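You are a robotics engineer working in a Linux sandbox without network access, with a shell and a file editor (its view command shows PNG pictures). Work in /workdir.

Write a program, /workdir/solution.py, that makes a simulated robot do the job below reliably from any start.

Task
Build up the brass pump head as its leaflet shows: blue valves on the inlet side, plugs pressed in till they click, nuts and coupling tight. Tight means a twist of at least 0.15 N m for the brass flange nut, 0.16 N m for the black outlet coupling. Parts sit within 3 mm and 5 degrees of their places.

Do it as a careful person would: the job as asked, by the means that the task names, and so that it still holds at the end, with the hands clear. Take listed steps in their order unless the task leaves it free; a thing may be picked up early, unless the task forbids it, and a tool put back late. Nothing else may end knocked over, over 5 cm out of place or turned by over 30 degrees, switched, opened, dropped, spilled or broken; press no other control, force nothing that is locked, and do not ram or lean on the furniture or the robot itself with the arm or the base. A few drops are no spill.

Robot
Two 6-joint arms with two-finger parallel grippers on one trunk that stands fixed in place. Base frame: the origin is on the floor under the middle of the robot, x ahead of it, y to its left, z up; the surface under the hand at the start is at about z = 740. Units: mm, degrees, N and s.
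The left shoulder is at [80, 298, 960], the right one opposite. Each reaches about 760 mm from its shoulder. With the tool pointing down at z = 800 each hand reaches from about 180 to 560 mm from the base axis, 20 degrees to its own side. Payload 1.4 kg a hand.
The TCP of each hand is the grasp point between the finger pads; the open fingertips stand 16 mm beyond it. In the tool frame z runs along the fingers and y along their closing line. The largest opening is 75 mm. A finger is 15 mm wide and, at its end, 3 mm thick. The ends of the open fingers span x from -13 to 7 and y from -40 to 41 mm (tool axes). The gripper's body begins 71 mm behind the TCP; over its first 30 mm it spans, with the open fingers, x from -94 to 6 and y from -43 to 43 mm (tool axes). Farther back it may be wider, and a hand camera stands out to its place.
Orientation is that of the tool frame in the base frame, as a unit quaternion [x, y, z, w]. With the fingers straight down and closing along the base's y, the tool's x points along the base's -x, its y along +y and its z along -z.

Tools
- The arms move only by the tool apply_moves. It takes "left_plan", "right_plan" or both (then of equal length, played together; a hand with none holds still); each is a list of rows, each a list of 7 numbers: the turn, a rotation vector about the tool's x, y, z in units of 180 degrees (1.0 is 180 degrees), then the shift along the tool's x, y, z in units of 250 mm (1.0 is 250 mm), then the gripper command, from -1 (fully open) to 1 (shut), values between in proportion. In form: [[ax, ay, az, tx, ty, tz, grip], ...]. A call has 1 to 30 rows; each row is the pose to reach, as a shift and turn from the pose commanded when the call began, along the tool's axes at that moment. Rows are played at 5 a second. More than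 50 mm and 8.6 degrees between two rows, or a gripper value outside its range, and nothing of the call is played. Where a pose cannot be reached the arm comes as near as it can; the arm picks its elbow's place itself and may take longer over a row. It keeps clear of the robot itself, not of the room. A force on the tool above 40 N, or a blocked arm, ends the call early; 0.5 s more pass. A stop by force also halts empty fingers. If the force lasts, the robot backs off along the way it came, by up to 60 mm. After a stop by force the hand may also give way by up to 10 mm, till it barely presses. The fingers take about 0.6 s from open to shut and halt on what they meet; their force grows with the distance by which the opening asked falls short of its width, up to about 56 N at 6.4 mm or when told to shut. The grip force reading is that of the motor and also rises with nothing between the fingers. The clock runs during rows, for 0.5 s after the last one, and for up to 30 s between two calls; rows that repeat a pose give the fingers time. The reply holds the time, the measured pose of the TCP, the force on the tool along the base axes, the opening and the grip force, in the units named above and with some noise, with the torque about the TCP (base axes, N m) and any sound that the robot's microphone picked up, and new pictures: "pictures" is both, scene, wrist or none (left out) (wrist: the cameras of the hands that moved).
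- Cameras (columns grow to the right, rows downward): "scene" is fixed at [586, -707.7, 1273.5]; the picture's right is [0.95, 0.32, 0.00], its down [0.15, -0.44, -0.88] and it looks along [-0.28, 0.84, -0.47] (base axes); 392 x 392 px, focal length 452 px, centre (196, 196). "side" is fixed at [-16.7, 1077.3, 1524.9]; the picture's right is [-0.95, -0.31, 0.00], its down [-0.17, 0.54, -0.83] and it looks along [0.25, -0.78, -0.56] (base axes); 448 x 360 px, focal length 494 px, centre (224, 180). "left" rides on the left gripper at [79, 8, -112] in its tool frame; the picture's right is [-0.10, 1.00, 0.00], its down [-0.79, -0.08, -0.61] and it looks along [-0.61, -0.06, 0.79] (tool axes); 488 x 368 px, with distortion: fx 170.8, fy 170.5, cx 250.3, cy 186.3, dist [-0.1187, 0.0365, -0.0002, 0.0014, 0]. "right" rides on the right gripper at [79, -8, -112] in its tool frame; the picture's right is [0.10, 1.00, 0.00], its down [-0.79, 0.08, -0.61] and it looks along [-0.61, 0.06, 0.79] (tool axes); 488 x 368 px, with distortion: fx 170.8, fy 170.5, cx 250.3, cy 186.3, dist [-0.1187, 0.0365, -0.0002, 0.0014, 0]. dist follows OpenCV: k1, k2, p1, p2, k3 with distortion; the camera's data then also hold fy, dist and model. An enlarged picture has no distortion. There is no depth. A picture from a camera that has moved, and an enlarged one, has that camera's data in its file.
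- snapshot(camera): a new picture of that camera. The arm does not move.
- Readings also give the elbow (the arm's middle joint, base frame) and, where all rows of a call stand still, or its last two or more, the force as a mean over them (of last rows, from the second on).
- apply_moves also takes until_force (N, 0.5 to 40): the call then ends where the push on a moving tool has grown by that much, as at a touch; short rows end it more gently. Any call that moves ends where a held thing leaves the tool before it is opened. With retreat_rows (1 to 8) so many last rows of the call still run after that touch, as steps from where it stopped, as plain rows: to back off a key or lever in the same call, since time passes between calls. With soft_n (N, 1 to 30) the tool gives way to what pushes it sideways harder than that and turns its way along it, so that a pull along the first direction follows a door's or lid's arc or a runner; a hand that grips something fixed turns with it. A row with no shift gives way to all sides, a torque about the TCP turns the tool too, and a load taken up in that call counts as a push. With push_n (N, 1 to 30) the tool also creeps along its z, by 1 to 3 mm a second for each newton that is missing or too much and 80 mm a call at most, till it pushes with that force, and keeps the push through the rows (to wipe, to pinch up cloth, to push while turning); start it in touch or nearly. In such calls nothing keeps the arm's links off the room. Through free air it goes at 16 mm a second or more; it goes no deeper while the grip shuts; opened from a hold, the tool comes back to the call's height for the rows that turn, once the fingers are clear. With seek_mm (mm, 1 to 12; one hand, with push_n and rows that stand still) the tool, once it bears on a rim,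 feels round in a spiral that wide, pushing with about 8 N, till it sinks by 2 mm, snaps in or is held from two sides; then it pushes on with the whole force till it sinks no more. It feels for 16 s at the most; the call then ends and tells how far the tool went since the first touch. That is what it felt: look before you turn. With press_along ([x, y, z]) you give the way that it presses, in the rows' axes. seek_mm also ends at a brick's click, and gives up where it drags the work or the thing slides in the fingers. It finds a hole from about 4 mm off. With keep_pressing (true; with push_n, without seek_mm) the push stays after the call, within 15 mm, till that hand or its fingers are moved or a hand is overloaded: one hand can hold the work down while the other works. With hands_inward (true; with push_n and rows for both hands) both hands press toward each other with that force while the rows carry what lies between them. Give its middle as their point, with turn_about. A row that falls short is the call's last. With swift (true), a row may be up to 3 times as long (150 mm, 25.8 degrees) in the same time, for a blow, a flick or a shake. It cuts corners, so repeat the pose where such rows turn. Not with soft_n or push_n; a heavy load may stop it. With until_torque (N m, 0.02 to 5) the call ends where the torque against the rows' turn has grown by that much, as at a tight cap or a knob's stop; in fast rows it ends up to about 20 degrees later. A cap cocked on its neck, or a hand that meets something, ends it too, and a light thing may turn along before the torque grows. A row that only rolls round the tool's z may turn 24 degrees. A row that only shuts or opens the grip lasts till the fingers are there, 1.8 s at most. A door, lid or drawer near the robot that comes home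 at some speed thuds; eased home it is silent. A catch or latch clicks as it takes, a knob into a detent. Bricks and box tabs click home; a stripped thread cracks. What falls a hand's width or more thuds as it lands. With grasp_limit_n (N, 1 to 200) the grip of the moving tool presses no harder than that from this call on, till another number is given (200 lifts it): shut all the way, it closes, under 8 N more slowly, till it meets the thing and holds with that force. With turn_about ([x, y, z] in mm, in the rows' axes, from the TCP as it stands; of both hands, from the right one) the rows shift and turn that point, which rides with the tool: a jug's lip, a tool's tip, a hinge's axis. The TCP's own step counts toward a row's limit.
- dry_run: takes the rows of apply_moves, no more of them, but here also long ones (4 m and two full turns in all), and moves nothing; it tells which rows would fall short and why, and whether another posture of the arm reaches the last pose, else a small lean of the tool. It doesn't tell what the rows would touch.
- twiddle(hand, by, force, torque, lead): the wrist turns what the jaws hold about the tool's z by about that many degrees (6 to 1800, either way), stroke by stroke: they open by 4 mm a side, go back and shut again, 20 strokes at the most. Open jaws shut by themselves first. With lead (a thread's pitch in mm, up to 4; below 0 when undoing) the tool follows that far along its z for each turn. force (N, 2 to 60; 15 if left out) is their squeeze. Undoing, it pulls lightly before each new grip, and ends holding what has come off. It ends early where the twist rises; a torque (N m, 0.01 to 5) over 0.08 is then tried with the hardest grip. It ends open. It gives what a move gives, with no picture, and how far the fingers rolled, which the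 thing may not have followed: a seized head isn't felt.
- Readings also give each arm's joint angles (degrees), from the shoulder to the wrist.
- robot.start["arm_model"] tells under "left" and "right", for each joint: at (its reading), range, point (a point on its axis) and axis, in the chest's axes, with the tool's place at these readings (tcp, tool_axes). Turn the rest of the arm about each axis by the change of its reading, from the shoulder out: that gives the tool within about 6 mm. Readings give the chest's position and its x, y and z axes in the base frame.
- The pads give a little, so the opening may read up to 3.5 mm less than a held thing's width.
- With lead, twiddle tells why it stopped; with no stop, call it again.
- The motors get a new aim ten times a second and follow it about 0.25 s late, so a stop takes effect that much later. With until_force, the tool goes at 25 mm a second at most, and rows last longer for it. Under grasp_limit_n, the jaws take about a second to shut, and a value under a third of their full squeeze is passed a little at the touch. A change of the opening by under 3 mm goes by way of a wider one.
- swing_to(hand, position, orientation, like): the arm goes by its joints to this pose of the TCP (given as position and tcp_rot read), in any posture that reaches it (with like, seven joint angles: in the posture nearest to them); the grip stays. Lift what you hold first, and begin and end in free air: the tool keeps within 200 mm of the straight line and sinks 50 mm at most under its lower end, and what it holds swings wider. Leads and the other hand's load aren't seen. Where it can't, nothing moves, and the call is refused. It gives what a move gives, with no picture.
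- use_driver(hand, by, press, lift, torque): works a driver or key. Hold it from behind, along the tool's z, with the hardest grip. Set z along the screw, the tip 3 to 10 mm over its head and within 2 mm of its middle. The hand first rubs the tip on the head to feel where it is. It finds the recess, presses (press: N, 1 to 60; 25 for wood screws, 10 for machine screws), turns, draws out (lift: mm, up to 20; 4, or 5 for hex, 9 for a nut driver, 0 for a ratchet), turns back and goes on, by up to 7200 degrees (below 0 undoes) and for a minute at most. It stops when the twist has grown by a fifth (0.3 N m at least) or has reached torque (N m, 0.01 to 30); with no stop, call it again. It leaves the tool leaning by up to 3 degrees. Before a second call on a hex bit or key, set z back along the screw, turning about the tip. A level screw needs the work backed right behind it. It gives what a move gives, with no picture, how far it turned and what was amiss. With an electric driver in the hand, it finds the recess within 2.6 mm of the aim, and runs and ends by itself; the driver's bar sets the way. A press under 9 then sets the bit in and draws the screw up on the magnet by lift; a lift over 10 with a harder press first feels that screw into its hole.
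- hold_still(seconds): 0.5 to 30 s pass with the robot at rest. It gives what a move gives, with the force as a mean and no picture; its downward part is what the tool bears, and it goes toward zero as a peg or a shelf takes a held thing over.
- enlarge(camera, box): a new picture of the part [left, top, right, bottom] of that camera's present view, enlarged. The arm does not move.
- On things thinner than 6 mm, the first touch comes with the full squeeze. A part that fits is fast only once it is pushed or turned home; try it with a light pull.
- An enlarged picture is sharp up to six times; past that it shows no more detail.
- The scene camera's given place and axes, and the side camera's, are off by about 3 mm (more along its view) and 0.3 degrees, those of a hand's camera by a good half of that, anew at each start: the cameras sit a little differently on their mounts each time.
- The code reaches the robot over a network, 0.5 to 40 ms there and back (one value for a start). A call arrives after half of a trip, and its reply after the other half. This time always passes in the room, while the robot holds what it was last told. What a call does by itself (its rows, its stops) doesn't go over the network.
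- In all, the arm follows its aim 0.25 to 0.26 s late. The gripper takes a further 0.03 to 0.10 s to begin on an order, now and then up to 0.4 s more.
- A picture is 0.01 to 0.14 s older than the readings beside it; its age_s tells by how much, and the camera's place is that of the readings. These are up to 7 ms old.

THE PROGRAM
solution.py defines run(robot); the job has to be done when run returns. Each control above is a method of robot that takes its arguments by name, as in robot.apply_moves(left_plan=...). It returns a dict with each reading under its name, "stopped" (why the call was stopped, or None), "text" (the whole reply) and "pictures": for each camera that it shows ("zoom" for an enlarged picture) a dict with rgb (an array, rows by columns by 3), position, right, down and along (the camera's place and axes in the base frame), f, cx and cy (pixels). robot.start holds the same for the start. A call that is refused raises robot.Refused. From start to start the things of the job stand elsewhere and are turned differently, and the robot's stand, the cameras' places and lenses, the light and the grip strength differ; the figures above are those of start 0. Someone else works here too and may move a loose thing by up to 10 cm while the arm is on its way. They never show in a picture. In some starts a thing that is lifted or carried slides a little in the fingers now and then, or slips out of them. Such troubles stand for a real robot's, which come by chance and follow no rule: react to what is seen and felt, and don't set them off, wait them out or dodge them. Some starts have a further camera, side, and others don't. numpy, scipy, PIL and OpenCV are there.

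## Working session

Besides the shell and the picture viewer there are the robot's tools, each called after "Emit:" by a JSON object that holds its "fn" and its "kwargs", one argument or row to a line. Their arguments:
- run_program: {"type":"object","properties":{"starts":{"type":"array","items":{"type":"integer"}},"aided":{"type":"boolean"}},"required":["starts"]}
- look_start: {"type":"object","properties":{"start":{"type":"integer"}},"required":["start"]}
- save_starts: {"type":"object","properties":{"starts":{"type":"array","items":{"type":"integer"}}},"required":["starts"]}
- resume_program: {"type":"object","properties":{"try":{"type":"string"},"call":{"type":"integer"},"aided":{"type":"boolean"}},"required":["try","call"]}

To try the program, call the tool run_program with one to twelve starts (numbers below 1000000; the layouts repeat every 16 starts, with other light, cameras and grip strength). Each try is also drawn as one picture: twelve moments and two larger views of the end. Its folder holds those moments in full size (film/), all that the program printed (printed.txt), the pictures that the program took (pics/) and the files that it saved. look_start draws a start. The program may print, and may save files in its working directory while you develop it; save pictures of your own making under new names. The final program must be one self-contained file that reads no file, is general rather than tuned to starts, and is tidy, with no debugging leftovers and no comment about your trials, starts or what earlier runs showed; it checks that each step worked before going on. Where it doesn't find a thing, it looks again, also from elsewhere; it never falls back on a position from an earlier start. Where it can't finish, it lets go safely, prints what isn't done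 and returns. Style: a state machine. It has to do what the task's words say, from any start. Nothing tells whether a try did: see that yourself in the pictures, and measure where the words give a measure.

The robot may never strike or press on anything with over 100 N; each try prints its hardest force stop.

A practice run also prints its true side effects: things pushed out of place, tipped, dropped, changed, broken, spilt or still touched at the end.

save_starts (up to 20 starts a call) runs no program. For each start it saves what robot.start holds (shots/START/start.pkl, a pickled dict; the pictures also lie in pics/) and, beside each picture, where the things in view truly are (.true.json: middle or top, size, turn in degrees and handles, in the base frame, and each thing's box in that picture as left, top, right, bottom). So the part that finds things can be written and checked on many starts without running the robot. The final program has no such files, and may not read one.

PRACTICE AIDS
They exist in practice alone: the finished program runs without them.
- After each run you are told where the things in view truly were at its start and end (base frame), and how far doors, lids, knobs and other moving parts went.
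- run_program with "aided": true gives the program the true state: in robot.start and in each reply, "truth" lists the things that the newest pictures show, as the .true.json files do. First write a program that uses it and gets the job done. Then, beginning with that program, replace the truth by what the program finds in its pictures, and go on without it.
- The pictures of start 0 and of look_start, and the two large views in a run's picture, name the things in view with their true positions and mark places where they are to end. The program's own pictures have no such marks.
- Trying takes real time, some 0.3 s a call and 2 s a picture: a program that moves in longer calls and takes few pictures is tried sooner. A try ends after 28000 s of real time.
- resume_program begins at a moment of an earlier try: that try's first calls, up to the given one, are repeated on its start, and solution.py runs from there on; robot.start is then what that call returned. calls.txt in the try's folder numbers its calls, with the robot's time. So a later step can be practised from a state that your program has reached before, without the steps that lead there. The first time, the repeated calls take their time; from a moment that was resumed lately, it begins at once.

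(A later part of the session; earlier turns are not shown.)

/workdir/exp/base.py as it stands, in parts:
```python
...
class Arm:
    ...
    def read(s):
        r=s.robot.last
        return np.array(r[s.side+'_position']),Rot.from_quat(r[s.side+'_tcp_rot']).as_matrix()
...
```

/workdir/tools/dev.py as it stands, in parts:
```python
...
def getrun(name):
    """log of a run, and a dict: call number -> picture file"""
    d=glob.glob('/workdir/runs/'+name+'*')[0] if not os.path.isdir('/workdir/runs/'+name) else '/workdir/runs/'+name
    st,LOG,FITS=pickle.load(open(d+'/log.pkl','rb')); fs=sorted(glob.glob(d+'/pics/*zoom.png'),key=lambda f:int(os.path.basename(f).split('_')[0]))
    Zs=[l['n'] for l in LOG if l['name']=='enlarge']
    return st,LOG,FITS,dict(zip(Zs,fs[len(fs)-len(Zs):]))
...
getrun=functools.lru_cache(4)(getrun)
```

```bash
cd /workdir && cat tools/hook.py tools/dev.py; for f in exp/x1[0-4].py; do echo "== $f"; head -40 $f; done; ls runs/035_start191/pics | sed -n '900,990p' | tr '\n' ' '; grep -l DRAG runs/*/notes.txt 2>/dev/null | tr '\n' ' '
```

```text
# ---- development hook (not in the final program)
import pickle, time, traceback, base64, zlib
np.set_printoptions(precision=2, suppress=True, linewidth=200)
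LOG=[]; FITS=[]; NOTES=[]; SNAPS={}; STATE=dict(t=0)
def note(*a):
    NOTES.append(f"[{len(LOG)} {STATE['t']:.0f}s] "+' '.join(f'{x:.2f}' if isinstance(x,(float,np.floating)) else ' '.join(str(x).split()).replace('[ ','[').replace(' ]',']') if isinstance(x,np.ndarray) else str(x) for x in a))
def twdeg(t): return np.r_[t[:3],np.degrees(t[3:])]
def peek(robot,c,r=45,cam='scene'):
    lens=robot.start['pictures'].get(cam); b=lens and picture_box(lens,camera_pose(lens).inv@ball(c,r))
    return b and robot.enlarge(camera=cam,box=b)['pictures']['zoom']
class Rec:
    def __init__(s, robot):
        s.r=robot; s.start=robot.start; s.Refused=robot.Refused
        if RESUME:
            pics={c:dict(p,rgb=np.zeros(p['rgb'],np.uint8)) for c,p in RESUME['start']['pictures'].items()}
            s.start={**RESUME['start'],**{k:v for k,v in robot.start.items() if k!='arm_model'},'pictures':pics}
    def __getattr__(s, name):
        def f(**kw):
            t0=time.time()
            try: rep=getattr(s.r,name)(**kw)
            except s.Refused as e: note('   >> refused',name,e); raise
            d={k:v for k,v in rep.items() if k!='pictures'}; STATE['t']=rep.get('t',STATE['t'])
            d['pictures']={c:{a:b for a,b in p.items() if a!='rgb'} for c,p in rep.get('pictures',{}).items()}
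            LOG.append(dict(n=len(LOG)+1,name=name,kw=kw,rep=d,dt=time.time()-t0))
            extra=[l for l in rep['text'].split('\n') if not l.startswith(('t:','left_','right_','chest','left joints allow','right joints allow'))]
            if extra and name not in('enlarge','snapshot','dry_run'): note('   >>',name,' | '.join(extra))
            return rep
        return f
_View_init=View.__init__
def _vi(s,*a,**k): _View_init(s,*a,**k); s.n=len(LOG); LOG[-1]['cam']=(s.pose.p,s.pose.R,s.doubt)
View.__init__=_vi
_fit_edges=fit_edges
def fit_edges(view,shape,start,prior,covariance,*a,**k):
    f=_fit_edges(view,shape,start,prior,covariance,*a,**k)
    name=next((n for n,v in globals().items() if v is shape),'HEAD')
    old=[i for i in range(max(0,len(FITS)-8),len(FITS)) if FITS[i]['n']==view.n and FITS[i]['name']==name]
    if old and FITS[old[0]]['support']>=f.support: return f
    if old: FITS.pop(old[0])
    FITS.append(dict(n=view.n,name=name,pix=visible_edges(view,shape,f.pose)[1].astype(np.float32),support=f.support,count=f.count,pose=(f.pose.p,f.pose.R),prior=(prior.p,prior.R),cov=covariance,cam=(view.pose.p,view.pose.R),hidden=cv2.imencode('.png',view.hidden)[1]))
    return f
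def _wrap(owner,name,after):
    old=getattr(owner,name) if owner else globals()[name]
    def new(*a,**k): r=old(*a,**k); after(r,*a); return r
    setattr(owner,name,new) if owner else globals().__setitem__(name,new)
_wrap(None,'identify',lambda p,v,pt,h,ks:note('  identify',p.kind.name,p.score,p.middle.round(1),'tilt',round(p.pose.tilt/DEG),'heading',round(p.heading/DEG)) if p.score>.45 and (STATE.get('state')!='survey' or p.score<.66 and p.score>.5 or p.pose.tilt>.03 and p.score>.5) else 0)
_wrap(None,'plan_pick',lambda p,*a:note('  plan',*((p.arm.side,p.cost,np.degrees(p.arm.calibration.joints(p.tool)).round(),'lean',round(180-p.tool.tilt/DEG)) if p else (None,))))
_wrap(None,'plan_drag',lambda p,*a:note('  dragplan',*((p.arm.side,p.cost,np.degrees(p.arm.calibration.joints(p.tool)).round(),p.tool@HEEL,p.track[-1]) if p else (None,))))
_learn=Arm.learn
def _l(s,v,f,*pl):
    t=s.tool; _learn(s,v,f,*pl)
    if norm(s.tool.p-t.p)>1.2 and STATE.get('state')!='survey' or f.support<.6: note('  sight',f.support,f.count,s.tool.p-t.p)
Arm.learn=_l
def _snap(j):
    b=j.bench
    SNAPS[len(LOG)]=dict(head=(b.head.p,b.head.R),parts=[(KINDS.index(p.kind),p.pose.p,p.pose.R,p.score) for p in b.parts],clear=np.packbits(b.clear),steps=[(KINDS.index(s.kind),s.place) for s in j.steps],poses=[s.pose and (s.pose.p,s.pose.R) for s in j.steps],bare=np.packbits(b.bare),tints=[a.tint for a in j.arms],arm=j.arms.index(j.arm),
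        arms=[dict(q=a.q,aim=a.aim,opening=a.opening,width=a.width,state=a.calibration.state.copy(),cov=a.calibration.covariance.copy(),seen=a.calibration.seen_at) for a in j.arms],state=STATE['state'])
def _restore(j):
    S=RESUME; b=j.bench=Bench(Pose(*S['head'])); b.parts=[Part(KINDS[k],Pose(p,R),s) for k,p,R,s in S['parts']]
    b.clear=np.unpackbits(S['clear']).reshape(b.clear.shape)>0; b._chart(); left=[(KINDS[k],p) for k,p in S['steps']]
    j.done=[Step(s.kind,s.place,Pose()) for s in j.steps if (s.kind,s.place) not in left]; b.build_up((s.kind,s.place) for s in j.done)
    b.bare=np.unpackbits(S.get('bare',S['clear'])).reshape(b.clear.shape)>0
    for a,t in zip(j.arms,S.get('tints',())): a.tint=t
    j.steps=[Step(*s,p and Pose(*p)) for s,p in zip(left,S.get('poses',[None]*30))]; j.arm=j.arms[S['arm']]
    for a,d in zip(j.arms,S['arms']):
        a.q,a.aim,a.opening,a.width=d['q'],d['aim'],d['opening'],d['width']; c=a.calibration; c.state,c.covariance,c.seen_at=d['state'],d['cov'],d['seen']
    return State[S['state'].upper()]
def _state(name):
    old=getattr(Job,name)
    def new(j):
        if name=='find_head' and RESUME: return _restore(j)
        STATE['state']=name; STATE['job']=j
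        if name in('choose','grasp','drag','recover','engage') and j.bench: _snap(j)
        if STATE['t']>globals().get("CAP",2900) and name!='finish': note('TIME CAP'); return State.FINISH
        if name not in('screw','regrip','align','insert','release','check'): note(name.upper(),*((j.kind.name,j.step.place) if name=='choose' and j.steps else ()))
        try: r=old(j)
        except (Mishap,j.robot.Refused) as e: note('MISHAP',e); raise
        if name=='survey': note('  parts',[sum(p.kind is k for p in j.bench.parts) for k in KINDS],j.bench.head.p)
        return r
    setattr(Job,name,new)
for _s in State: _state(_s.name.lower())
_run=run
def run(robot):
    robot=Rec(robot); t0=time.time(); c0=time.process_time()
    try: _run(robot)
    except BaseException: print(traceback.format_exc()[-1200:]); note(traceback.format_exc())
    finally:
        st={k:v for k,v in robot.start.items() if k!='pictures'}; st['pictures']={c:dict(p,rgb=np.shape(p['rgb'])) for c,p in robot.start['pictures'].items()}
        pickle.dump((st,LOG,FITS),open('log.pkl','wb')); pickle.dump((st,SNAPS),open('snaps.pkl','wb')); open('notes.txt','w').write('\n'.join(NOTES)+'\n')
        print(f"calls {len(LOG)} sim {STATE['t']:.0f} real {time.time()-t0:.0f} cpu {time.process_time()-c0:.0f}")
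import sys,glob,os,time
sys.path.insert(0,'/workdir/tools')
from io_ import *
for _f in sorted(glob.glob('/workdir/src/[a-y]_*.py')): exec(compile(open(_f).read(),_f,'exec'))
def draw(view,items,im=None,scale=1):
    im=view.rgb.astype(np.uint8).copy() if im is None else im
    if scale!=1: im=cv2.resize(im,None,fx=scale,fy=scale,interpolation=cv2.INTER_CUBIC)
    for shape,pose,col in items:
        pts,pix,n,s=visible_edges(view,shape,pose)
        for p,nn in zip(pix,n):
            t=np.array([nn[1],-nn[0]])*.7
            a=((p-t+.5)*scale-.5)*16;b=((p+t+.5)*scale-.5)*16
            cv2.line(im,(int(a[0]),int(a[1])),(int(b[0]),int(b[1])),col,1,cv2.LINE_AA,4)
    return im
def label(im,t,y=12):
    cv2.putText(im,t,(2,y),0,.42,(0,0,0),3);cv2.putText(im,t,(2,y),0,.42,(255,255,0),1); return im
PAL=np.array([[0,110,0],[70,110,160],[220,170,0],[255,0,0],[0,0,255],[0,0,0],[200,200,200],[150,70,30],[0,0,0]],np.float32)
def stuffim(view):
    s=view.stuff.copy(); s[...,STEEL]-=s[...,BLACK]*.7
    im=np.clip(s@PAL,0,255); im[view.hidden>0]=im[view.hidden>0]*.5+[60,0,60]; return im.astype(np.uint8)
def twdeg(t): return np.r_[t[:3],np.degrees(t[3:])]
def oldrun(d):
    """pictures of exp runs matched with their log entries"""
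    st,LOG=pickle.load(open(d+'/log.pkl','rb')); fs=sorted(glob.glob(d+'/pics/*zoom.png')); out=[]; last=st; hist=[]
    for l in LOG:
        if 'left_position' in l['rep']: last=l['rep']; hist.append(l)
        if l['name']=='enlarge': out.append(dict(file=fs[len(out)],cam=l['kw']['camera'],rep=last,move=hist[-1] if hist else None))
    return st,out
def getrun(name):
    """log of a run, and a dict: call number -> picture file"""
    d=glob.glob('/workdir/runs/'+name+'*')[0] if not os.path.isdir('/workdir/runs/'+name) else '/workdir/runs/'+name
    st,LOG,FITS=pickle.load(open(d+'/log.pkl','rb')); fs=sorted(glob.glob(d+'/pics/*zoom.png'),key=lambda f:int(os.path.basename(f).split('_')[0]))
    Zs=[l['n'] for l in LOG if l['name']=='enlarge']
    return st,LOG,FITS,dict(zip(Zs,fs[len(fs)-len(Zs):]))
def truth(s):
    T=json.load(open(glob.glob(f'/workdir/shots/{s%16}/pics/*scene.true.json')[0])); return T if isinstance(T,list) else T['things']
def note(*a): pass

class Fake:
    class Refused(Exception): pass
    def __init__(s,st): s.start=dict(st,pictures={c:dict(p,rgb=np.zeros(p['rgb'],np.uint8)) for c,p in st['pictures'].items()})
def getjob(name,call=None):
    """a Job restored from the snapshot at (or last before) a call"""
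    if 'Job' not in globals(): exec(compile(open('/workdir/src/z_main.py').read(),'/workdir/src/z_main.py','exec'),globals())
    st,SN=pickle.load(open('/workdir/runs/'+name+'/snaps.pkl','rb')); S=SN[min(SN) if call is None else max(k for k in SN if k<=call)]
    j=Job(Fake(st)); b=j.bench=Bench(Pose(*S['head'])); b.parts=[Part(KINDS[k],Pose(p,R),s) for k,p,R,s in S['parts']]
    b.clear=np.unpackbits(S['clear']).reshape(b.clear.shape)>0; b._chart(); left=[(KINDS[k],p) for k,p in S['steps']]
    if len(left)>10 or call:
        j.done=[Step(s.kind,s.place,Pose()) for s in j.steps[:[(s.kind,s.place) for s in j.steps].index(left[0])]]; b.build_up((s.kind,s.place) for s in j.done)
    b.bare=np.unpackbits(S.get('bare',S['clear'])).reshape(b.clear.shape)>0
    j.steps=[Step(*s) for s in left]; j.arm=j.arms[S['arm']]
    for a,d in zip(j.arms,S['arms']):
        a.q,a.aim,a.opening,a.width=d['q'],d['aim'],d['opening'],d['width']; c=a.calibration; c.state,c.covariance,c.seen_at=d['state'],d['cov'],d['seen']
    return j
exec(compile(open('/workdir/src/z_main.py').read(),'/workdir/src/z_main.py','exec'))
np.set_printoptions(precision=2,suppress=True,linewidth=200)
def getview(r,n,w=75):
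    st,LOG,FITS,F=getrun(r); l=LOG[n-1]; v=View(dict(l['rep']['pictures']['zoom'],rgb=np.array(Image.open(F[n]).convert('RGB'))),gettint(r,l['kw']['camera']),Pose(*l['cam'][:2]),l['cam'][2])
    m=Pose((79,8 if l['kw']['camera']=='left' else -8,-112),turn(rotvec(np.array([[-.1,1,0],[-.79,-.08,-.61],[-.61,-.06,.79]] if l['kw']['camera']=='left' else [[.1,1,0],[-.79,.08,-.61],[-.61,.06,.79]]).T)))
    for g in gripper_pieces(w): v.hide(m.inv@g,2.)
    v.mount=m
    return v
def mapim(j):
    b=j.bench; im=np.zeros(b.clear.shape+(3,),np.uint8); im[b.clear]=(0,110,0); im[b.to_low<0]=(150,150,150); im[b.to_tall<0]=(200,60,60)
    for sh,p in b.things()[1:]:
        for s in sh.solids: cv2.polylines(im,[cv2.convexHull(np.rint((b.head.inv@p@s.corners-GRID[0,0])[:,:2]/CELL).astype(np.int32))],True,(255,255,0))
    return np.ascontiguousarray(im[::-1])

_T={}
def gettint(r,cam):
    if (r,cam) not in _T:
        f=glob.glob(f'/workdir/runs/{r}*/pics/000_{cam}.png'); _T[r,cam]=mat_hue(hues(np.array(Image.open(f[0]).convert('RGB')))) if f else MAT_HUE
    return _T[r,cam]
import functools
getrun=functools.lru_cache(4)(getrun)
== exp/x10.py
CAP=99999
TR=dict(n=0)
def _ins(j):
    arm,kind=j.arm,j.kind; v=TR['n']%4; TR['n']+=1; t0=STATE['t']
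    pos=lambda:((arm.tool@j.held).p-j.rim.p)
    J=arm.chain.jacobian(arm.q,j.held.p)[:3,SHOULDER]; u=np.r_[unit(J[:2]/J[2]),0]; w=np.cross(Z,u); M=np.array([u,w,Z]); o=[]
    rec=lambda:o.append((M@pos()).round(1))
    if v==0:
        trim(arm,j.held,j.rim.shifted(1.5*Z),0,.8); sink(arm,j.held.p,pos()[2]+11); rec()
    if v==1:
        trim(arm,j.held,j.rim.shifted(7*Z),0,1.3); sink(arm,j.held.p,pos()[2]-2); rec()
        trim(arm,j.held,j.rim,0,.8); rec(); sink(arm,j.held.p,pos()[2]+11); rec()
    if v>=2:
        trim(arm,j.held,j.rim.shifted(6*Z),0,1.0); sink(arm,j.held.p,pos()[2]+6); rec()
        for k in range(3):
            if pos()[2]<-3.3: break
            if v==2: way=unit(-pos()*(X+Y)+.7*u*(k==0)); path=np.outer(np.linspace(0,12,8),way)
            else: path=np.outer(np.r_[np.linspace(0,12,7),np.linspace(8,-10,7),0],[u,w,u][k])
            arm.play(bearing_along(arm,arm.tool.shifted(path),j.held.p,2)); rec()
    note('TRIAL',v,'IN' if pos()[2]<-3.3 else 'top' if pos()[2]>2 else 'rim',round(STATE['t']-t0),*o,arm.force)
    j.rise(kind.rim+16-j.height)
    if TR['n']>=32: return None
    return State.ALIGN
Job.insert=_ins
== exp/x11.py
def _eng(j): return State.FINISH
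Job.engage=_eng
== exp/x12.py
CAP=330
_init=Job.__init__
def _i(j,r):
    _init(j,r); j.steps=[s for s in j.steps if s.kind is NUTS]
Job.__init__=_i
_FULL=Shape(HEAD.solids+[s.moved(np.r_[p,k.seat]) for k in (COVERS,NUTS) for p in k.places for s in k.shape.solids])
_things=Bench.things
def _t(b,but=None):
    r=_things(b,but); r[1]=(_FULL,b.head); return r
Bench.things=_t
_plans=Job.plans
def _p(j,parts):
    if not hasattr(j,'far'): j.far=max(parts,key=lambda p:p.middle[0]).middle
    part=min(parts,key=lambda p:norm(p.middle-j.far),default=None)
    if part: j.far=part.middle
    for p in _plans(j,[part] if part else []):
        if p and p.track is not None: note('  rake',p.cost,np.degrees(p.arm.calibration.joints(p.tool)).round(),180-p.tool.tilt/DEG,p.track[-1])
        yield p
Job.plans=_p
def _c(j): print('got it'); return None
Job.carry=_c
== exp/x13.py
CAP=420
_init=Job.__init__
def _i(j,r):
    _init(j,r); j.steps=[s for s in j.steps if s.kind is NUTS][::-1]
Job.__init__=_i
_FULL=Shape(HEAD.solids+[s.moved(np.r_[p,k.seat]) for k in (COVERS,NUTS) for p in k.places[:3] for s in k.shape.solids])
_things=Bench.things
def _t(b,but=None):
    r=_things(b,but); r[1]=(_FULL,b.head); return r
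Bench.things=_t
_plans=Job.plans
def _p(j,parts):
    if not hasattr(j,'far'): j.far=max(parts,key=lambda p:p.middle[0]).middle
    if j.last_seen is not None: j.far=j.last_seen
    part=min(parts,key=lambda p:norm(p.middle-j.far),default=None)
    for p in _plans(j,[part] if part else []):
        if p and p.track is not None: note('  rake',p.cost,np.degrees(p.arm.calibration.joints(p.tool)).round(),180-p.tool.tilt/DEG,p.track[-1])
        yield p
Job.plans=_p
def _c(j): print('got it'); return None
Job.insert=_c
== exp/x14.py
CAP=420
_init=Job.__init__
def _i(j,r):
    _init(j,r); j.steps=[s for s in j.steps if s.kind in (JETTERS,COUPLINGS)]; j.faked=False
Job.__init__=_i
_shut=Job.shut
def _s(j,limit=200):
    if j.kind is COUPLINGS and not j.faked and j.plan.part.upright:
        j.faked=True; z=j.arm.tool.p[2]; j.rise(27); j.arm.grip(0); j.plan.part.pose=j.plan.part.pose.shifted((j.arm.tool.p[2]-z)*Z); note('  FAKE',j.arm.width)
    else: _shut(j,limit)
Job.shut=_s
def _c(j): print('got it'); return None
Job.engage=_c
runs/018_start49/notes.txt runs/018_start60/notes.txt runs/018_start62/notes.txt runs/019_start65/notes.txt runs/019_start76/notes.txt runs/019_start78/notes.txt runs/019_start79/notes.txt runs/020_start94/notes.txt runs/022_start81/notes.txt runs/022_start92/notes.txt runs/024_start104/notes.txt runs/025_start110/notes.txt runs/025_start120/notes.txt runs/025_start125/notes.txt runs/025_start126/notes.txt runs/025_start127/notes.txt runs/025_start136/notes.txt runs/025_start95/notes.txt runs/026_start104/notes.txt runs/026_start120/notes.txt runs/026_start136/notes.txt runs/026_start24/notes.txt runs/026_start40/notes.txt runs/026_start56/notes.txt runs/026_start72/notes.txt runs/026_start8/notes.txt runs/026_start88/notes.txt runs/027_start104/notes.txt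 runs/027_start120/notes.txt runs/027_start136/notes.txt runs/027_start24/notes.txt runs/027_start56/notes.txt runs/027_start8/notes.txt runs/027_start88/notes.txt runs/029_start120/notes.txt runs/029_start136/notes.txt runs/029_start152/notes.txt runs/029_start168/notes.txt runs/029_start24/notes.txt runs/029_start56/notes.txt runs/029_start72/notes.txt runs/029_start8/notes.txt runs/030_start120/notes.txt runs/030_start136/notes.txt runs/030_start152/notes.txt runs/030_start168/notes.txt runs/030_start24/notes.txt runs/030_start56/notes.txt runs/030_start72/notes.txt runs/030_start8/notes.txt runs/032_start161/notes.txt runs/032_start200/notes.txt 
```

```bash
cd /workdir && sed -n '/^class Arm/,$p' src/d_arm.py; cat src/f_parts.py | sed -n '/^class Part/,$p'; grep -n "COVER\b\|COVERS =" src/*.py
```

```text
class Arm:
    """One arm with its gripper and camera. q holds its read joint angles, aim the commanded ones."""

    def __init__(self, robot, side):
        self.robot, self.side = robot, side
        model = robot.start["arm_model"][side]
        mirror = model["axis"][0][2]
        self.signs = np.array([mirror, 1, 1, 1, mirror, mirror])
        self.chain = Chain(np.r_[model["point"][0][:2], 0] + np.round(robot.start["chest position"]))
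        self.calibration = Calibration(self.chain)
        self.lens = robot.start["pictures"][side]
        self.tint = mat_hue(hues(self.lens["rgb"]))
        self.aim = self._angles(model["at"])
        self.mount = self.chain.pose(self.aim).inv @ camera_pose(self.lens)
        self.opening, self.weight, self.heard = OPEN, 0.0, ""
        self.rest = np.array([math.copysign(50, self.chain.foot[1]), 0, 100, 75, 0, 0]) * DEG
        self._take(robot.start)

    def _angles(self, reading):
        return (np.delete(reading, 2) - SIDE_READING) * self.signs * DEG

    def _take(self, reply):
        q = self._angles(reply[self.side + "_joint angles"])
        jacobian = self.chain.jacobian(q)[:3]
        miss = reply[self.side + "_position"] - self.chain.pose(q).p
        self.q = q + jacobian.T @ np.linalg.solve(jacobian @ jacobian.T + 200 ** 2 * np.eye(3), miss)
        self.width, self.squeeze = reply[self.side + "_width"], reply[self.side + "_finger_force"]
        self.force = np.array(reply[self.side + "_wrist_force"])
        self.torque = np.array(reply[self.side + "_ft_torque"])
        self.heard += str(reply.get("heard", ""))

    @property
    def tool(self):
        return self.calibration.pose(self.q, self.aim - self.q)

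    @property
    def resting(self):
        return abs(self.q - self.rest).max() < 5 * DEG

    @property
    def clicked(self):
        return "snap" in self.heard or "click" in self.heard

    @property
    def friction(self):
        return self.chain.friction(self.q)

    def balanced(self, q):
        """The aims that keep the joints at ease at these angles, with what the hand carries."""
        return q + BALANCE - self.chain.give(q, (0, 0, TIP - 10), self.weight)

    @property
    def lead(self):
        return self.aim - self.balanced(self.q)

    def play(self, aims, opening=None, **options):
        """Sends the joints' aims as rows; tells whether a stop on torque ended them."""
        self.opening = self.opening if opening is None else opening
        aims = np.r_[[self.aim], aims]
        counts = np.ceil(1.02 * row_counts(self.chain.pose(aims)) + 1e-6).astype(int)
        aims = np.concatenate([np.linspace(a, b, n + 1)[1:] for a, b, n in zip(aims, aims[1:], counts)])
        for part in np.array_split(aims, math.ceil(len(aims) / 30)):
            steps = self.chain.pose(self.aim).twist_to(self.chain.pose(part))
            rows = np.c_[steps[:, 3:] / math.pi, steps[:, :3] / 250, np.full(len(part), 1 - 2 * self.opening / OPEN)]
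            reply = self.robot.apply_moves(**{self.side + "_plan": rows.tolist()}, **options)
            self._take(reply)
            self.aim = part[-1]
            if reply["stopped"] or "short by" in reply["text"]:
                self.aim = self.balanced(self.q)
                self.anchor()
            if not reply["stopped"] and abs(self.aim - part[-1]).max() > 5 * DEG:
                raise Mishap(f"the {self.side} arm didn't get there")
            if reply["stopped"] and "torque" not in reply["stopped"]:
                raise Mishap(f"the {self.side} arm was stopped: {reply['stopped']}")
            if reply["stopped"]:
                return True
        return False

    def anchor(self):
        """Sets the aim outright, for rows count from it and a stop leaves it unknown."""
        tool = self.chain.pose(self.aim)
        reading = np.insert(self.aim * self.signs / DEG + SIDE_READING, 2, 0)
        try:
            self._take(self.robot.swing_to(hand=self.side, position=tool.p.tolist(), like=reading.tolist(),
                                           orientation=Rotation.from_matrix(tool.R).as_quat().tolist()))
        except self.robot.Refused:
            self.aim = self.q

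    @property
    def eased(self):
        """An aim close to the present one at which no joint is about to slip."""
        return self.balanced(self.q) + np.clip(self.lead, -0.4 * self.friction, 0.4 * self.friction)

    def bearing_down(self, q, point, force):
        """The aim at which a point of the tool presses down with a force."""
        return q + BALANCE + self.chain.give(q, point, force) + self.chain.friction(q) * (np.arange(6) == SHOULDER)

    def follow(self, path, speed=0.9, rest=0):
        """Moves along joint angles, with each aim leading its joint by as much as friction needs."""
        path = np.r_[[self.q], path]
        rows = np.maximum(row_counts(self.chain.pose(path)), (abs(np.diff(path, axis=0)) / FASTEST).max(1))
        along = np.r_[0, np.cumsum(rows + 1e-9)]
        count = math.ceil(along[-1] / speed) + 2
        pace = np.minimum(np.minimum(np.arange(count, 0, -1), np.arange(count) + 1), 3)
        stops = np.cumsum(pace) / pace.sum() * along[-1]
        at, way, aims = self.q, np.zeros(6), []
        for q in np.transpose([np.interp(stops, along, angles) for angles in path.T]):
            moves = ((q - at) * way > 0) | (abs(q - at) > 0.1 * DEG)
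            at, way = np.where(moves, q, at), np.where(moves, np.sign(q - at), way)
            aims.append(self.balanced(at) + self.chain.friction(at) * way)
        self.play(aims + aims[-1:] * rest)

    def glide(self, tool, speed=0.3, rest=0):
        """Moves the tool straight to a pose, or as far towards it as the joints allow."""
        path = self.calibration.joints(self.tool.twisted(np.outer(np.linspace(0, 1, 9)[1:], self.tool.twist_to(tool))))
        path = path[np.minimum.accumulate(slack(path)) > min(1 * DEG, slack(self.q) - 0.5 * DEG)]
        if len(path):
            self.follow(path, speed, rest)

    def settle(self):
        """Waits till an outstretched arm has stopped swinging."""
        self._take(self.robot.hold_still(seconds=2))

    def grip(self, opening, limit=200):
        """Moves the fingers, and waits till they are there or squeeze something."""
        self.weight = 0.0
        if abs(self.lead).max() > 2 * DEG:
            self.play([self.eased])
        for _ in range(3):
            self.play([self.eased], opening, grasp_limit_n=limit)
            if abs(self.width - opening) < 3 or (not opening and self.squeeze > 18):
                return
        if opening > self.width:    # fingers that can't open mustn't wedge themselves in
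            self.opening = max(self.width - 0.5, 1)

    def look(self, points, least=0.0):
        """An enlarged picture round these points, without the gripper; None if they are out of view."""
        box = picture_box(self.lens, (self.tool @ self.mount).inv @ points, least)
        if box is None:
            return None
        picture = self.robot.enlarge(camera=self.side, box=box)["pictures"]["zoom"]
        self.q = self.chain.joints(camera_pose(picture) @ self.mount.inv)
        to_camera = self.mount.inv.adjoint
        doubt = to_camera @ self.calibration.doubt(self.q, self.aim - self.q) @ to_camera.T
        view = View(picture, self.tint, self.tool @ self.mount, doubt)
        for piece in gripper_pieces(self.width + (7 if self.opening < self.width - 3 else 0)):
            view.hide(self.mount.inv @ piece, 2.0)
        return view

    def learn(self, view, fit, place, doubt=spread(0, 0)):
        """Refines the calibration by the fit of a thing whose place is known, but for this covariance."""
        to_thing = (self.mount @ fit.pose).inv.adjoint
        to_hand = to_thing.T @ np.linalg.inv(np.eye(6) + fit.information @ doubt)
        self.calibration.learn(self.q, self.aim - self.q, place @ (self.mount @ fit.pose).inv,
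                               to_hand @ fit.information @ to_thing, -to_hand @ fit.pull)
        view.pose = self.tool @ self.mount
class Part:
    kind: Kind
    pose: Pose
    score: float = 1.0

    @property
    def middle(self):
        return self.pose @ self.kind.shape.middle

    @property
    def upright(self):
        return self.pose.up[2] > 0.95

    @property
    def lying(self):
        return abs(self.pose.up[2]) < 0.5 and self.kind is not COVERS

    @property
    def heading(self):
        axis = self.pose.up if self.lying else self.pose.R[:, 0]
        return math.atan2(axis[1], axis[0])

    def doubt(self, shift, angle):
        """Covariance of a part at rest whose place is unsure by shift and whose heading by angle."""
        pivot = Pose(self.middle) @ spin(Z, self.heading)
        if self.kind is COVERS:
            return spread_about(self.pose, pivot, [shift, shift, 1.5], [0.7, 0.7 + self.pose.tilt / (4 * DEG), angle])
        if self.lying:
            return spread_about(self.pose, pivot, [shift, shift, 1], [10, 4, angle])
        return spread([shift, shift, 0.3], [0.1, 0.1, angle if self.kind is NUTS else 1])


def resting_parts(kind, point, heading):
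    """The ways in which a part may rest at a point, each with a handicap for being less usual."""
    if kind is COVERS:
        for height, axis, tilt in ((16, X, 0), (4, X, 0), (12, Y, -30), (12, Y, 30), (13, X, -5), (13, X, 5)):
            place = Pose([*point[:2], MAT_Z + height]) @ spin(Z, heading) @ spin(axis, tilt * DEG)
            yield Part(kind, place @ Pose(-kind.shape.middle)), 0.005 * (tilt != 0)
        return
    for yaw, tilt, handicap in [(0, 0, 0), (0, 180, 0.05)] + [(yaw, 90, 0.04) for yaw in range(0, 360, 60)]:
        pose = Pose(point) @ spin(Z, yaw * DEG) @ spin(Y, tilt * DEG) @ Pose(-kind.shape.middle)
        yield Part(kind, pose.shifted(Z * (MAT_Z - (pose @ kind.shape.corners)[:, 2].min()))), handicap


def match(view, part, shift, angle):
    """The part moved onto its picture and scored by colours and edges, and how unlikely that move is."""
    shape, prior, covariance = part.kind.shape, view.pose.inv @ part.pose, part.doubt(shift, angle)
    fit = fit_edges(view, shape, fit_colours(view, shape, prior, covariance, 5, 80)[0], prior, covariance)
    colours = colour_scores(view, fit.pose, np.zeros((1, 6)), *probes(shape, fit.pose))[0]
    score = (colours + fit.support) / 2 * (fit.count >= 40)
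    return Part(part.kind, view.pose @ fit.pose, score), surprise(prior, covariance, fit.pose)


def identify(view, point, heading, kinds):
    """The part that best explains what a picture shows at a point."""
    rated = []
    for kind in kinds:
        for guess, handicap in resting_parts(kind, point, heading):
            part, unlikely = match(view, guess, 6, 5 if kind is COVERS else 25)
            rated.append((part.score - handicap - 0.008 * unlikely * (kind is COVERS), part))
    return max(rated, key=lambda pair: pair[0])[1]
src/b_shapes.py:183:COVER = Shape([box(BLACK, -15, 15, -90, 90, 0, 8, holes=[(0, y, 5) for y in (-STUD_Y, STUD_Y)])])
src/f_parts.py:44:COVERS = Kind("cover", COVER, (STEEL, PLATE), 30, 0, 2, 88.5, 74, 68, [(-ROW_X, 0), (ROW_X, 0)], 3.3)
src/z_main.py:32:    RECOVER = auto()
src/z_main.py:562:            state = None if state is State.FINISH else State.RECOVER
```

```bash
cd /workdir && for r in 025_start110 025_start125 025_start126 025_start127 025_start95 032_start161 022_start81 022_start92; do echo "== $r"; awk '/CHOOSE cover/{p=1} /CHOOSE nut/{p=0} p' runs/$r/notes.txt | grep -E "identify cover|dragplan|DRAG|MISHAP|GRASP|trim|CARRY" | awk '/CARRY/{c=1;print;next} /DRAG|GRASP|identify/{c=0} !(c&&/trim/){print}' | sed 's/  */ /g; s/identify cover/id/' | cut -c1-110 | awk '{k=$0; sub(/^\[[^]]*\] /,"",k); if(k!=last)print; last=k}' | tail -22; done
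```

```text
== 025_start110
[402 563s] id 0.81 [278. 17.8 754.6] tilt 1 heading 12
[402 563s] GRASP
[408 573s] CARRY
[422 594s] dragplan left 1.87 [-42. 33. 123. 39. 15. -39.] [184.77 107.13 754.47] [74.55 120.28 0.]
[426 599s] id 0.75 [187.1 31.2 750.] tilt 34 heading 0
[426 599s] dragplan left 1.87 [-42. 33. 123. 39. 15. -39.] [184.56 107.15 753.62] [74.52 120.3 0.]
[426 599s] DRAG
[429 610s] trim [-1.01 2.7 0.] [-0.32 0.99 0.93 -0.8 0.86 -0.63]
[430 612s] trim [0.89 -0.76 0.] [-0.31 0.39 0.21 -0.58 0.63 -0.42]
[439 623s] id 0.76 [210.7 145.8 743.2] tilt 0 heading 157
[443 626s] id 0.77 [210.8 145.8 743.2] tilt 1 heading 156
[443 626s] GRASP
[449 637s] CARRY
== 025_start125
[398 589s] dragplan left 1.93 [-56. 49. 92. 51. 20. -53.] [182.25 -32.35 754.61] [75.31 119.81 0.]
[398 589s] DRAG
[401 599s] trim [0.8 2.17 0.] [-0.37 1.46 0.41 -0.18 0.98 -0.58]
[402 601s] trim [-0.97 0.6 0.] [-0.13 0.57 0.12 0.57 0.96 -0.33]
[411 613s] id 0.60 [177.6 -69.5 743.4] tilt 0 heading 1
[411 613s] dragplan left 3.64 [-54. 44. 104. 45. 19. -51.] [176.2 6.48 747.54] [71.91 171.33 0.]
[417 619s] id 0.69 [179.5 -69.3 752.4] tilt 6 heading 0
[417 619s] dragplan left 2.41 [-53. 42. 103. 48. 19. -50.] [179.45 6.05 763.28] [74.44 170.25 0.]
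[417 619s] DRAG
[420 633s] trim [-0.72 3.72 0.] [-0.43 1.42 0.29 -0.41 0.8 -0.72]
[421 634s] trim [-0.39 1.15 0.] [-0.16 0.42 0.26 -0.67 0.97 -0.31]
[430 646s] id 0.78 [194.3 55.2 743.7] tilt 0 heading 175
[430 646s] dragplan left 1.37 [-35. 35. 123. 40. 14. -32.] [201.17 130.94 747.46] [81. 62.96 -0.]
[434 651s] id 0.80 [194.4 55.4 743.4] tilt 0 heading 175
[434 651s] dragplan left 1.37 [-35. 35. 123. 40. 14. -32.] [201.41 131.14 747.08] [81.12 62.81 -0.]
[434 651s] DRAG
[437 661s] trim [-1.61 2.49 0.] [-0.27 1.05 0.63 -0.54 0.99 -0.4]
[438 663s] trim [-1.27 0.32 0.] [-0.18 0.37 0.24 -0.73 0.79 -0.43]
[447 674s] id 0.89 [237.1 113.5 743.9] tilt 0 heading 162
[455 686s] id 0.77 [237. 110.7 754.2] tilt 5 heading 162
[455 686s] GRASP
[462 696s] CARRY
== 025_start126
[334 458s] id 0.83 [279.6 15.3 754.2] tilt 1 heading 12
[334 458s] GRASP
[340 469s] CARRY
[354 489s] dragplan left 1.87 [-42. 33. 123. 40. 15. -39.] [186.82 105.47 754.36] [75.12 119.93 0.]
[358 494s] id 0.81 [188.7 29.9 750.4] tilt 34 heading 180
[358 494s] dragplan left 1.87 [-42. 33. 123. 39. 15. -39.] [186.52 105.86 753.98] [75.05 119.97 0.]
[358 494s] DRAG
[361 505s] trim [-3.35 3.9 0.] [-0.27 1.55 0.36 -0.6 0.76 -0.63]
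[362 507s] trim [-2.16 2.58 0.] [-0.13 0.41 -0.05 -0.86 0.42 -0.32]
[363 509s] trim [1.17 -0.31 0.] [-0.13 0.39 -0.06 -0.71 0.33 -0.32]
[372 520s] id 0.84 [213.6 148.3 743.4] tilt 0 heading 157
[376 523s] id 0.83 [213.7 147.9 743.1] tilt 1 heading 157
[376 523s] GRASP
[382 535s] CARRY
== 025_start127
[399 606s] id 0.84 [276.5 -136.5 755.1] tilt 1 heading 9
[399 606s] GRASP
[405 617s] CARRY
[422 638s] id 0.68 [186.3 -151. 745.6] tilt 0 heading 11
[422 638s] dragplan right 1.87 [17. 31. 131. 41. -4. 15.] [201.42 -225.46 749.75] [63.08 -109.64 0.]
[426 643s] id 0.67 [186.2 -150.9 745.5] tilt 0 heading 12
[426 643s] dragplan right 1.88 [17. 31. 131. 41. -4. 15.] [201.57 -225.32 749.72] [63.38 -109.47 0.]
[426 643s] DRAG
[429 654s] trim [-15.77 -5.31 0.] [0.38 1.07 0.37 -2. -0.61 0.51]
[430 656s] trim [-10.79 -3.51 -0.] [0.24 0.3 0.18 -3.58 -0.22 0.32]
[439 667s] id 0.57 [174. -181.7 742.7] tilt 0 heading 19
[439 667s] dragplan right 1.63 [-1. 27. 138. 35. -8. 26.] [198.42 -253.7 746.56] [93.5 -42.22 -0.]
[445 674s] id 0.61 [168. -164.4 743.8] tilt 0 heading 18
[445 674s] dragplan right 1.63 [3. 26. 140. 33. -9. 30.] [192.16 -236.48 747.76] [93.33 -42.6 -0.]
[445 674s] DRAG
[448 688s] trim [-6.66 -1.07 -0.] [0.42 0.89 0.56 -0.62 -0.65 0.63]
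[449 690s] trim [0.53 -0.13 -0.] [0.1 0.29 0.19 -0.56 -0.77 0.41]
[458 702s] id 0.75 [201.3 -214. 743.2] tilt 0 heading 40
[462 705s] id 0.71 [201.7 -214.6 742.8] tilt 0 heading 40
[462 705s] GRASP
[468 717s] CARRY
== 025_start95
[357 514s] GRASP
[363 526s] CARRY
[379 543s] id 0.59 [193.2 -148.8 744.6] tilt 0 heading 12
[379 543s] dragplan right 1.67 [17. 31. 130. 41. -4. 15.] [209.55 -223.04 749.25] [54.11 -59.76 0.]
[384 549s] id 0.54 [193.2 -148.5 751.6] tilt 5 heading 12
[390 552s] id 0.57 [192.8 -149. 752.1] tilt 5 heading 12
[390 552s] GRASP
[395 566s] MISHAP the fingers didn't close on the cover
[400 573s] id 0.54 [178.5 -147.1 745.] tilt 0 heading 8
[404 577s] id 0.65 [177.9 -146.5 743.] tilt 0 heading 8
[437 610s] dragplan right 1.85 [19. 29. 135. 38. -5. 17.] [189.03 -221.66 746.64] [91.67 -107.81 -0.]
[443 626s] id 0.61 [179.1 -148. 745.6] tilt 1 heading 8
[443 626s] dragplan right 1.86 [18. 29. 135. 38. -4. 16.] [190.28 -223.17 748.88] [91.78 -107.71 -0.]
[443 626s] DRAG
[446 637s] trim [-4.87 -2.4 -0.] [0.37 0.83 0.42 -0.45 -0.64 0.71]
[447 639s] trim [-2.15 -0.55 -0.] [0.13 0.36 0.15 0.52 -0.71 0.22]
[448 641s] trim [1.55 0.58 -0.] [0.11 0.3 0.15 0.73 -0.39 0.22]
[449 642s] trim [-0.31 -0.1 -0.] [0.13 0.22 0.18 0.66 -0.31 0.22]
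[458 654s] id 0.75 [213.4 -252.3 743.1] tilt 0 heading 23
[462 656s] id 0.75 [213.4 -252.5 743.4] tilt 0 heading 23
[462 656s] GRASP
[468 667s] CARRY
== 032_start161
[367 515s] id 0.78 [365.6 17.3 754.7] tilt 0 heading 9
[367 515s] GRASP
[373 527s] CARRY
[387 553s] dragplan left 1.43 [-33. 50. 90. 62. 13. -28.] [271.66 78.21 753.83] [-5.45 69.79 0.]
[392 558s] id 0.82 [280.2 3.1 751.1] tilt 37 heading 4
[392 558s] dragplan left 1.43 [-33. 50. 90. 62. 13. -28.] [272.08 78.75 754.02] [-5.23 69.8 0.]
[392 558s] DRAG
[395 569s] trim [-1.63 -1.12 0.] [0.42 1. 0.8 -0.54 -0.8 0.46]
[396 571s] trim [0.53 0.52 -0.] [0.14 0.48 0.16 -0.19 -0.71 0.32]
[406 583s] id 0.85 [269.9 24.6 743.5] tilt 1 heading 2
[411 586s] id 0.85 [270. 25. 743.8] tilt 1 heading 2
[411 586s] GRASP
[417 597s] CARRY
== 022_start81
[371 502s] id 0.74 [372.8 18.7 754.8] tilt 0 heading 9
[371 502s] GRASP
[377 512s] CARRY
[396 537s] id 0.79 [288.1 4.6 750.3] tilt 36 heading 4
[396 537s] dragplan left 1.44 [-33. 51. 88. 63. 13. -29.] [280.16 80.23 753.39] [-5.15 69.81 0.]
[401 543s] id 0.79 [287.9 4.8 750.2] tilt 36 heading 4
[401 543s] dragplan left 1.44 [-33. 51. 88. 62. 14. -29.] [279.84 80.43 753.17] [-5.25 69.8 0.]
[401 543s] DRAG
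[404 553s] trim [-2.71 -0.35 0.] [0.49 1.53 0.36 -0.34 -0.62 0.75]
[405 555s] trim [0.96 -1.49 0.] [0.2 0.47 0.22 1.04 -0.8 0.32]
[406 557s] trim [-1.25 -0.59 0.] [0.23 0.47 0.21 0.95 -0.32 0.32]
[415 569s] id 0.83 [270.6 50.6 743.4] tilt 1 heading 5
[421 572s] id 0.83 [270.3 50.8 743.7] tilt 1 heading 5
[421 572s] GRASP
[427 583s] CARRY
== 022_start92
[377 508s] id 0.82 [280.6 52. 755.] tilt 1 heading 177
[377 508s] GRASP
[383 519s] CARRY
[404 549s] dragplan left 5.08 [-40. 32. 129. 35. 16. -39.] [168.2 120.15 746.8] [78.12 168.59 -0.]
[408 554s] id 0.62 [166.7 44.3 743.3] tilt 0 heading -1
[408 554s] dragplan left 5.31 [-39. 32. 129. 35. 16. -38.] [167.85 120.3 747.09] [77.56 168.85 -0.]
[408 554s] DRAG
[411 566s] trim [-3.48 2.1 0.] [-0.09 1.27 0.35 -0.31 0.85 0.08]
[412 568s] trim [0.92 -1.85 0.] [-0.03 0.44 0.16 1.04 0.39 -0.01]
[413 570s] trim [-0.67 0.49 0.] [0.02 0.37 0.16 0.92 0.89 0.08]
[422 581s] id 0.76 [199.7 200.1 743.4] tilt 0 heading 164
[426 584s] id 0.77 [200. 200.5 742.9] tilt 0 heading 164
[426 584s] GRASP
[432 597s] CARRY
```

```bash
cd /workdir && cat > /tmp/g1.py <<'E'
from dev import *
import re
for d in sorted(glob.glob('runs/0[23]*/notes.txt')):
    L=open(d).read().split('\n')
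    for i,l in enumerate(L):
        if "didn't close on the cover" in l:
            r=d.split('/')[1]; n=int(l[1:].split()[0]); st,LOG,FITS,F=getrun(r)
            print('==',r,n); print('\n'.join(x[:150] for x in L[i-4:i]))
            for e in LOG[n-5:n+1]:
                if e['name']!='apply_moves': continue
                s='left' if 'left_plan' in e['kw'] else 'right'; p=e['rep']
                print('   ',e['n'],len(e['kw'][s+'_plan']),np.round(p[s+'_position']),np.round(p[s+'_wrist_force']),p[s+'_width'])
E
./py /tmp/g1.py | cut -c1-170 | tail -60; sed -n '/^class Calibration/,/^class Arm/p' src/d_arm.py; sed -n '1,30p' src/d_arm.py
```

```text
== 025_start125 387
[382 562s]   identify cover 0.75 [201.2 -107.2 755.4] tilt 0 heading 174
[382 562s]   plan right 9.01 [57. 39. 110. 47. -6. -26.] lean 18
[382 562s] GRASP
[385 569s]   down [3.78 0.16 9.36]
    383 1 [209. -91. 972.] [2. 1. 0.] 42.8
    384 8 [215. -81. 810.] [ 1. -1.  3.] 42.8
    385 10 [206. -80. 775.] [ 3. -1.  8.] 42.6
    386 1 [206. -80. 776.] [ 0. -3.  3.] 42.6
    387 1 [209. -79. 777.] [ 1. -1.  1.] 0.0
    388 5 [211. -81. 806.] [ 1.  0. -4.] 0.0
== 025_start95 395
[390 552s]   identify cover 0.57 [192.8 -149. 752.1] tilt 5 heading 12
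[390 552s]   plan right 9.39 [17. 19. 148. 27. -11. 94.] lean 18
[390 552s] GRASP
[393 564s]   down [3.1 -0.2 8.86]
    391 1 [ 201. -136.  971.] [ 2.  0. -1.] 42.8
    392 25 [ 211. -178.  808.] [-1.  1.  2.] 42.8
    393 10 [ 201. -178.  771.] [ 1. -6. 17.] 42.4
    394 1 [ 200. -179.  771.] [ 2. -1.  4.] 42.6
    395 1 [ 200. -177.  773.] [-1. -0.  2.] 0.0
    396 5 [ 201. -177.  804.] [-1.  2. -4.] 0.0
class Calibration:
    """What lies between an arm's readings and its hand's true pose, learned by a Kalman filter.

    The state's rows are the joints' offsets, play and sag, a twist of the arm's foot, one of the
    hand, and a remainder that holds only near the posture in which it was seen.
    """

    def __init__(self, chain):
        self.chain, self.seen_at = chain, np.zeros(6)
        self.state = np.zeros((6, 6))
        self.state[1] = np.array([-0.19, -0.11, -0.03, -0.09, -0.15, -0.15]) * DEG
        self.state[2] = np.array([0, 0.07, 0, 0.7, 0.4, 0.35]) * DEG
        self.remainder = spread(0.7, 0.2)
        self.covariance = np.diag(np.r_[
            (np.array([0.7, 0.7, 0.7, 2, 2, 3] + [0.03] * 6 + [0.01, 0.1, 0.1, 0.2, 0.2, 0.5]) * DEG) ** 2,
            np.diag(spread([7, 7, 3], 0.5)), np.diag(spread(2, 0.4)), np.diag(self.remainder)])

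    def _causes(self, q, lead):
        return np.array([np.ones_like(q), np.clip(lead / self.chain.friction(q), -1, 1), self.chain.levers(q)])

    def _error(self, q, lead):
        return np.einsum("c...j,cj->...j", self._causes(q, lead), self.state[:3])

    @property
    def base(self):
        return Pose(self.chain.foot).twisted(self.state[3]) @ Pose(-self.chain.foot)

    @property
    def hand(self):
        return Pose().twisted(self.state[4] + self.state[5])

    def pose(self, q, lead=0.0):
        return self.base @ self.chain.pose(q + self._error(q, lead)) @ self.hand

    def joints(self, tool):
        q = self.chain.joints(self.base.inv @ tool @ self.hand.inv)
        return q - self._error(q, 0.0)

    def _jacobian(self, q, lead):
        tool = self.chain.pose(q)
        by_joint = np.kron(np.eye(2), tool.R.T) @ self.chain.jacobian(q)
        return np.hstack([by_joint * cause for cause in self._causes(q, lead)]
                         + [(tool.inv @ Pose(self.chain.foot)).adjoint, np.eye(6), np.eye(6)])

    def doubt(self, q, lead):
        """Moves the filter on to this posture and gives the covariance of the hand's twist."""
        keep = math.exp(-norm(q - self.seen_at) / (25 * DEG) - 0.03)
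        self.seen_at = q
        self.state[5] *= keep
        self.covariance[30:] *= keep
        self.covariance[:, 30:] *= keep
        self.covariance[30:, 30:] += (1 - keep ** 2) * self.remainder
        jacobian = self._jacobian(q, lead)
        return jacobian @ self.covariance @ jacobian.T

    def learn(self, q, lead, tool, information, pull):
        """Takes in a sighting of the hand at the pose tool."""
        jacobian = self._jacobian(q, lead)
        self.covariance = np.linalg.inv(np.linalg.inv(self.covariance) + jacobian.T @ information @ jacobian)
        change = self.covariance @ jacobian.T @ (information @ self.pose(q, lead).twist_to(tool) + pull)
        self.state += change.reshape(6, 6)


def row_counts(poses):
    """How many rows each step along a stack of poses takes at full speed."""
    steps = poses[:-1].twist_to(poses[1:])
    return np.maximum(norm(steps[:, :3], axis=1) / 48, norm(steps[:, 3:], axis=1) / (8.3 * DEG))


class Arm:
# ----------------------------------------------------------------------------------------------
# The arms. Their joints are: azimuth, shoulder, elbow, wrist pitch, wrist side and roll.
# ----------------------------------------------------------------------------------------------

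AZIMUTH, SHOULDER, ELBOW, PITCH, SIDE, ROLL = range(6)
AXES = (Z, Y, Y, Y, X, Z)
LINKS = np.array([(20, 0, 0), (0, 0, 264), (-60, 0, 245), (0, 0, 74), (0, 0, 0), (44, 0, 166.3)])
LOWEST = np.array([-140, -85, 24, -87, -80, -117]) * DEG
HIGHEST = np.array([140, 115, 172, 87, 80, 117]) * DEG
FASTEST = np.array([9, 4.5, 5.5, 12, 9, 24]) * DEG             # for a row, lest the arm be left swinging
FRICTION = np.array([0.3, 0.27, 0.3, 0.6, 0.7, 0.8]) * DEG     # how far an aim must lead its joint,
LOAD_FRICTION = np.array([0, 0.27, 0.22, 0.6, 0.4, 0]) * DEG   # and more for each 100 mm of lever
BALANCE = np.array([0, -0.2, -0.1, -0.1, 0, 0]) * DEG          # the lead at which a joint is at ease
STIFFNESS = np.array([80, 80, 80, 10, 10, 10]) * 1000.0        # N mm for each radian of lead
SIDE_READING = np.array([0, 0, 0, 0, 90, 0])                   # what a straight wrist reads
OPEN = 75.0


class Mishap(Exception):
    """A step didn't go as it should."""


class Chain:
    """An arm's nominal kinematics, for one set of joint angles or a stack of them."""

    def __init__(self, foot):
        self.foot = np.asarray(foot, float)

    def frames(self, q):
        """The tool's pose, and each joint's axis with a point on it."""
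```

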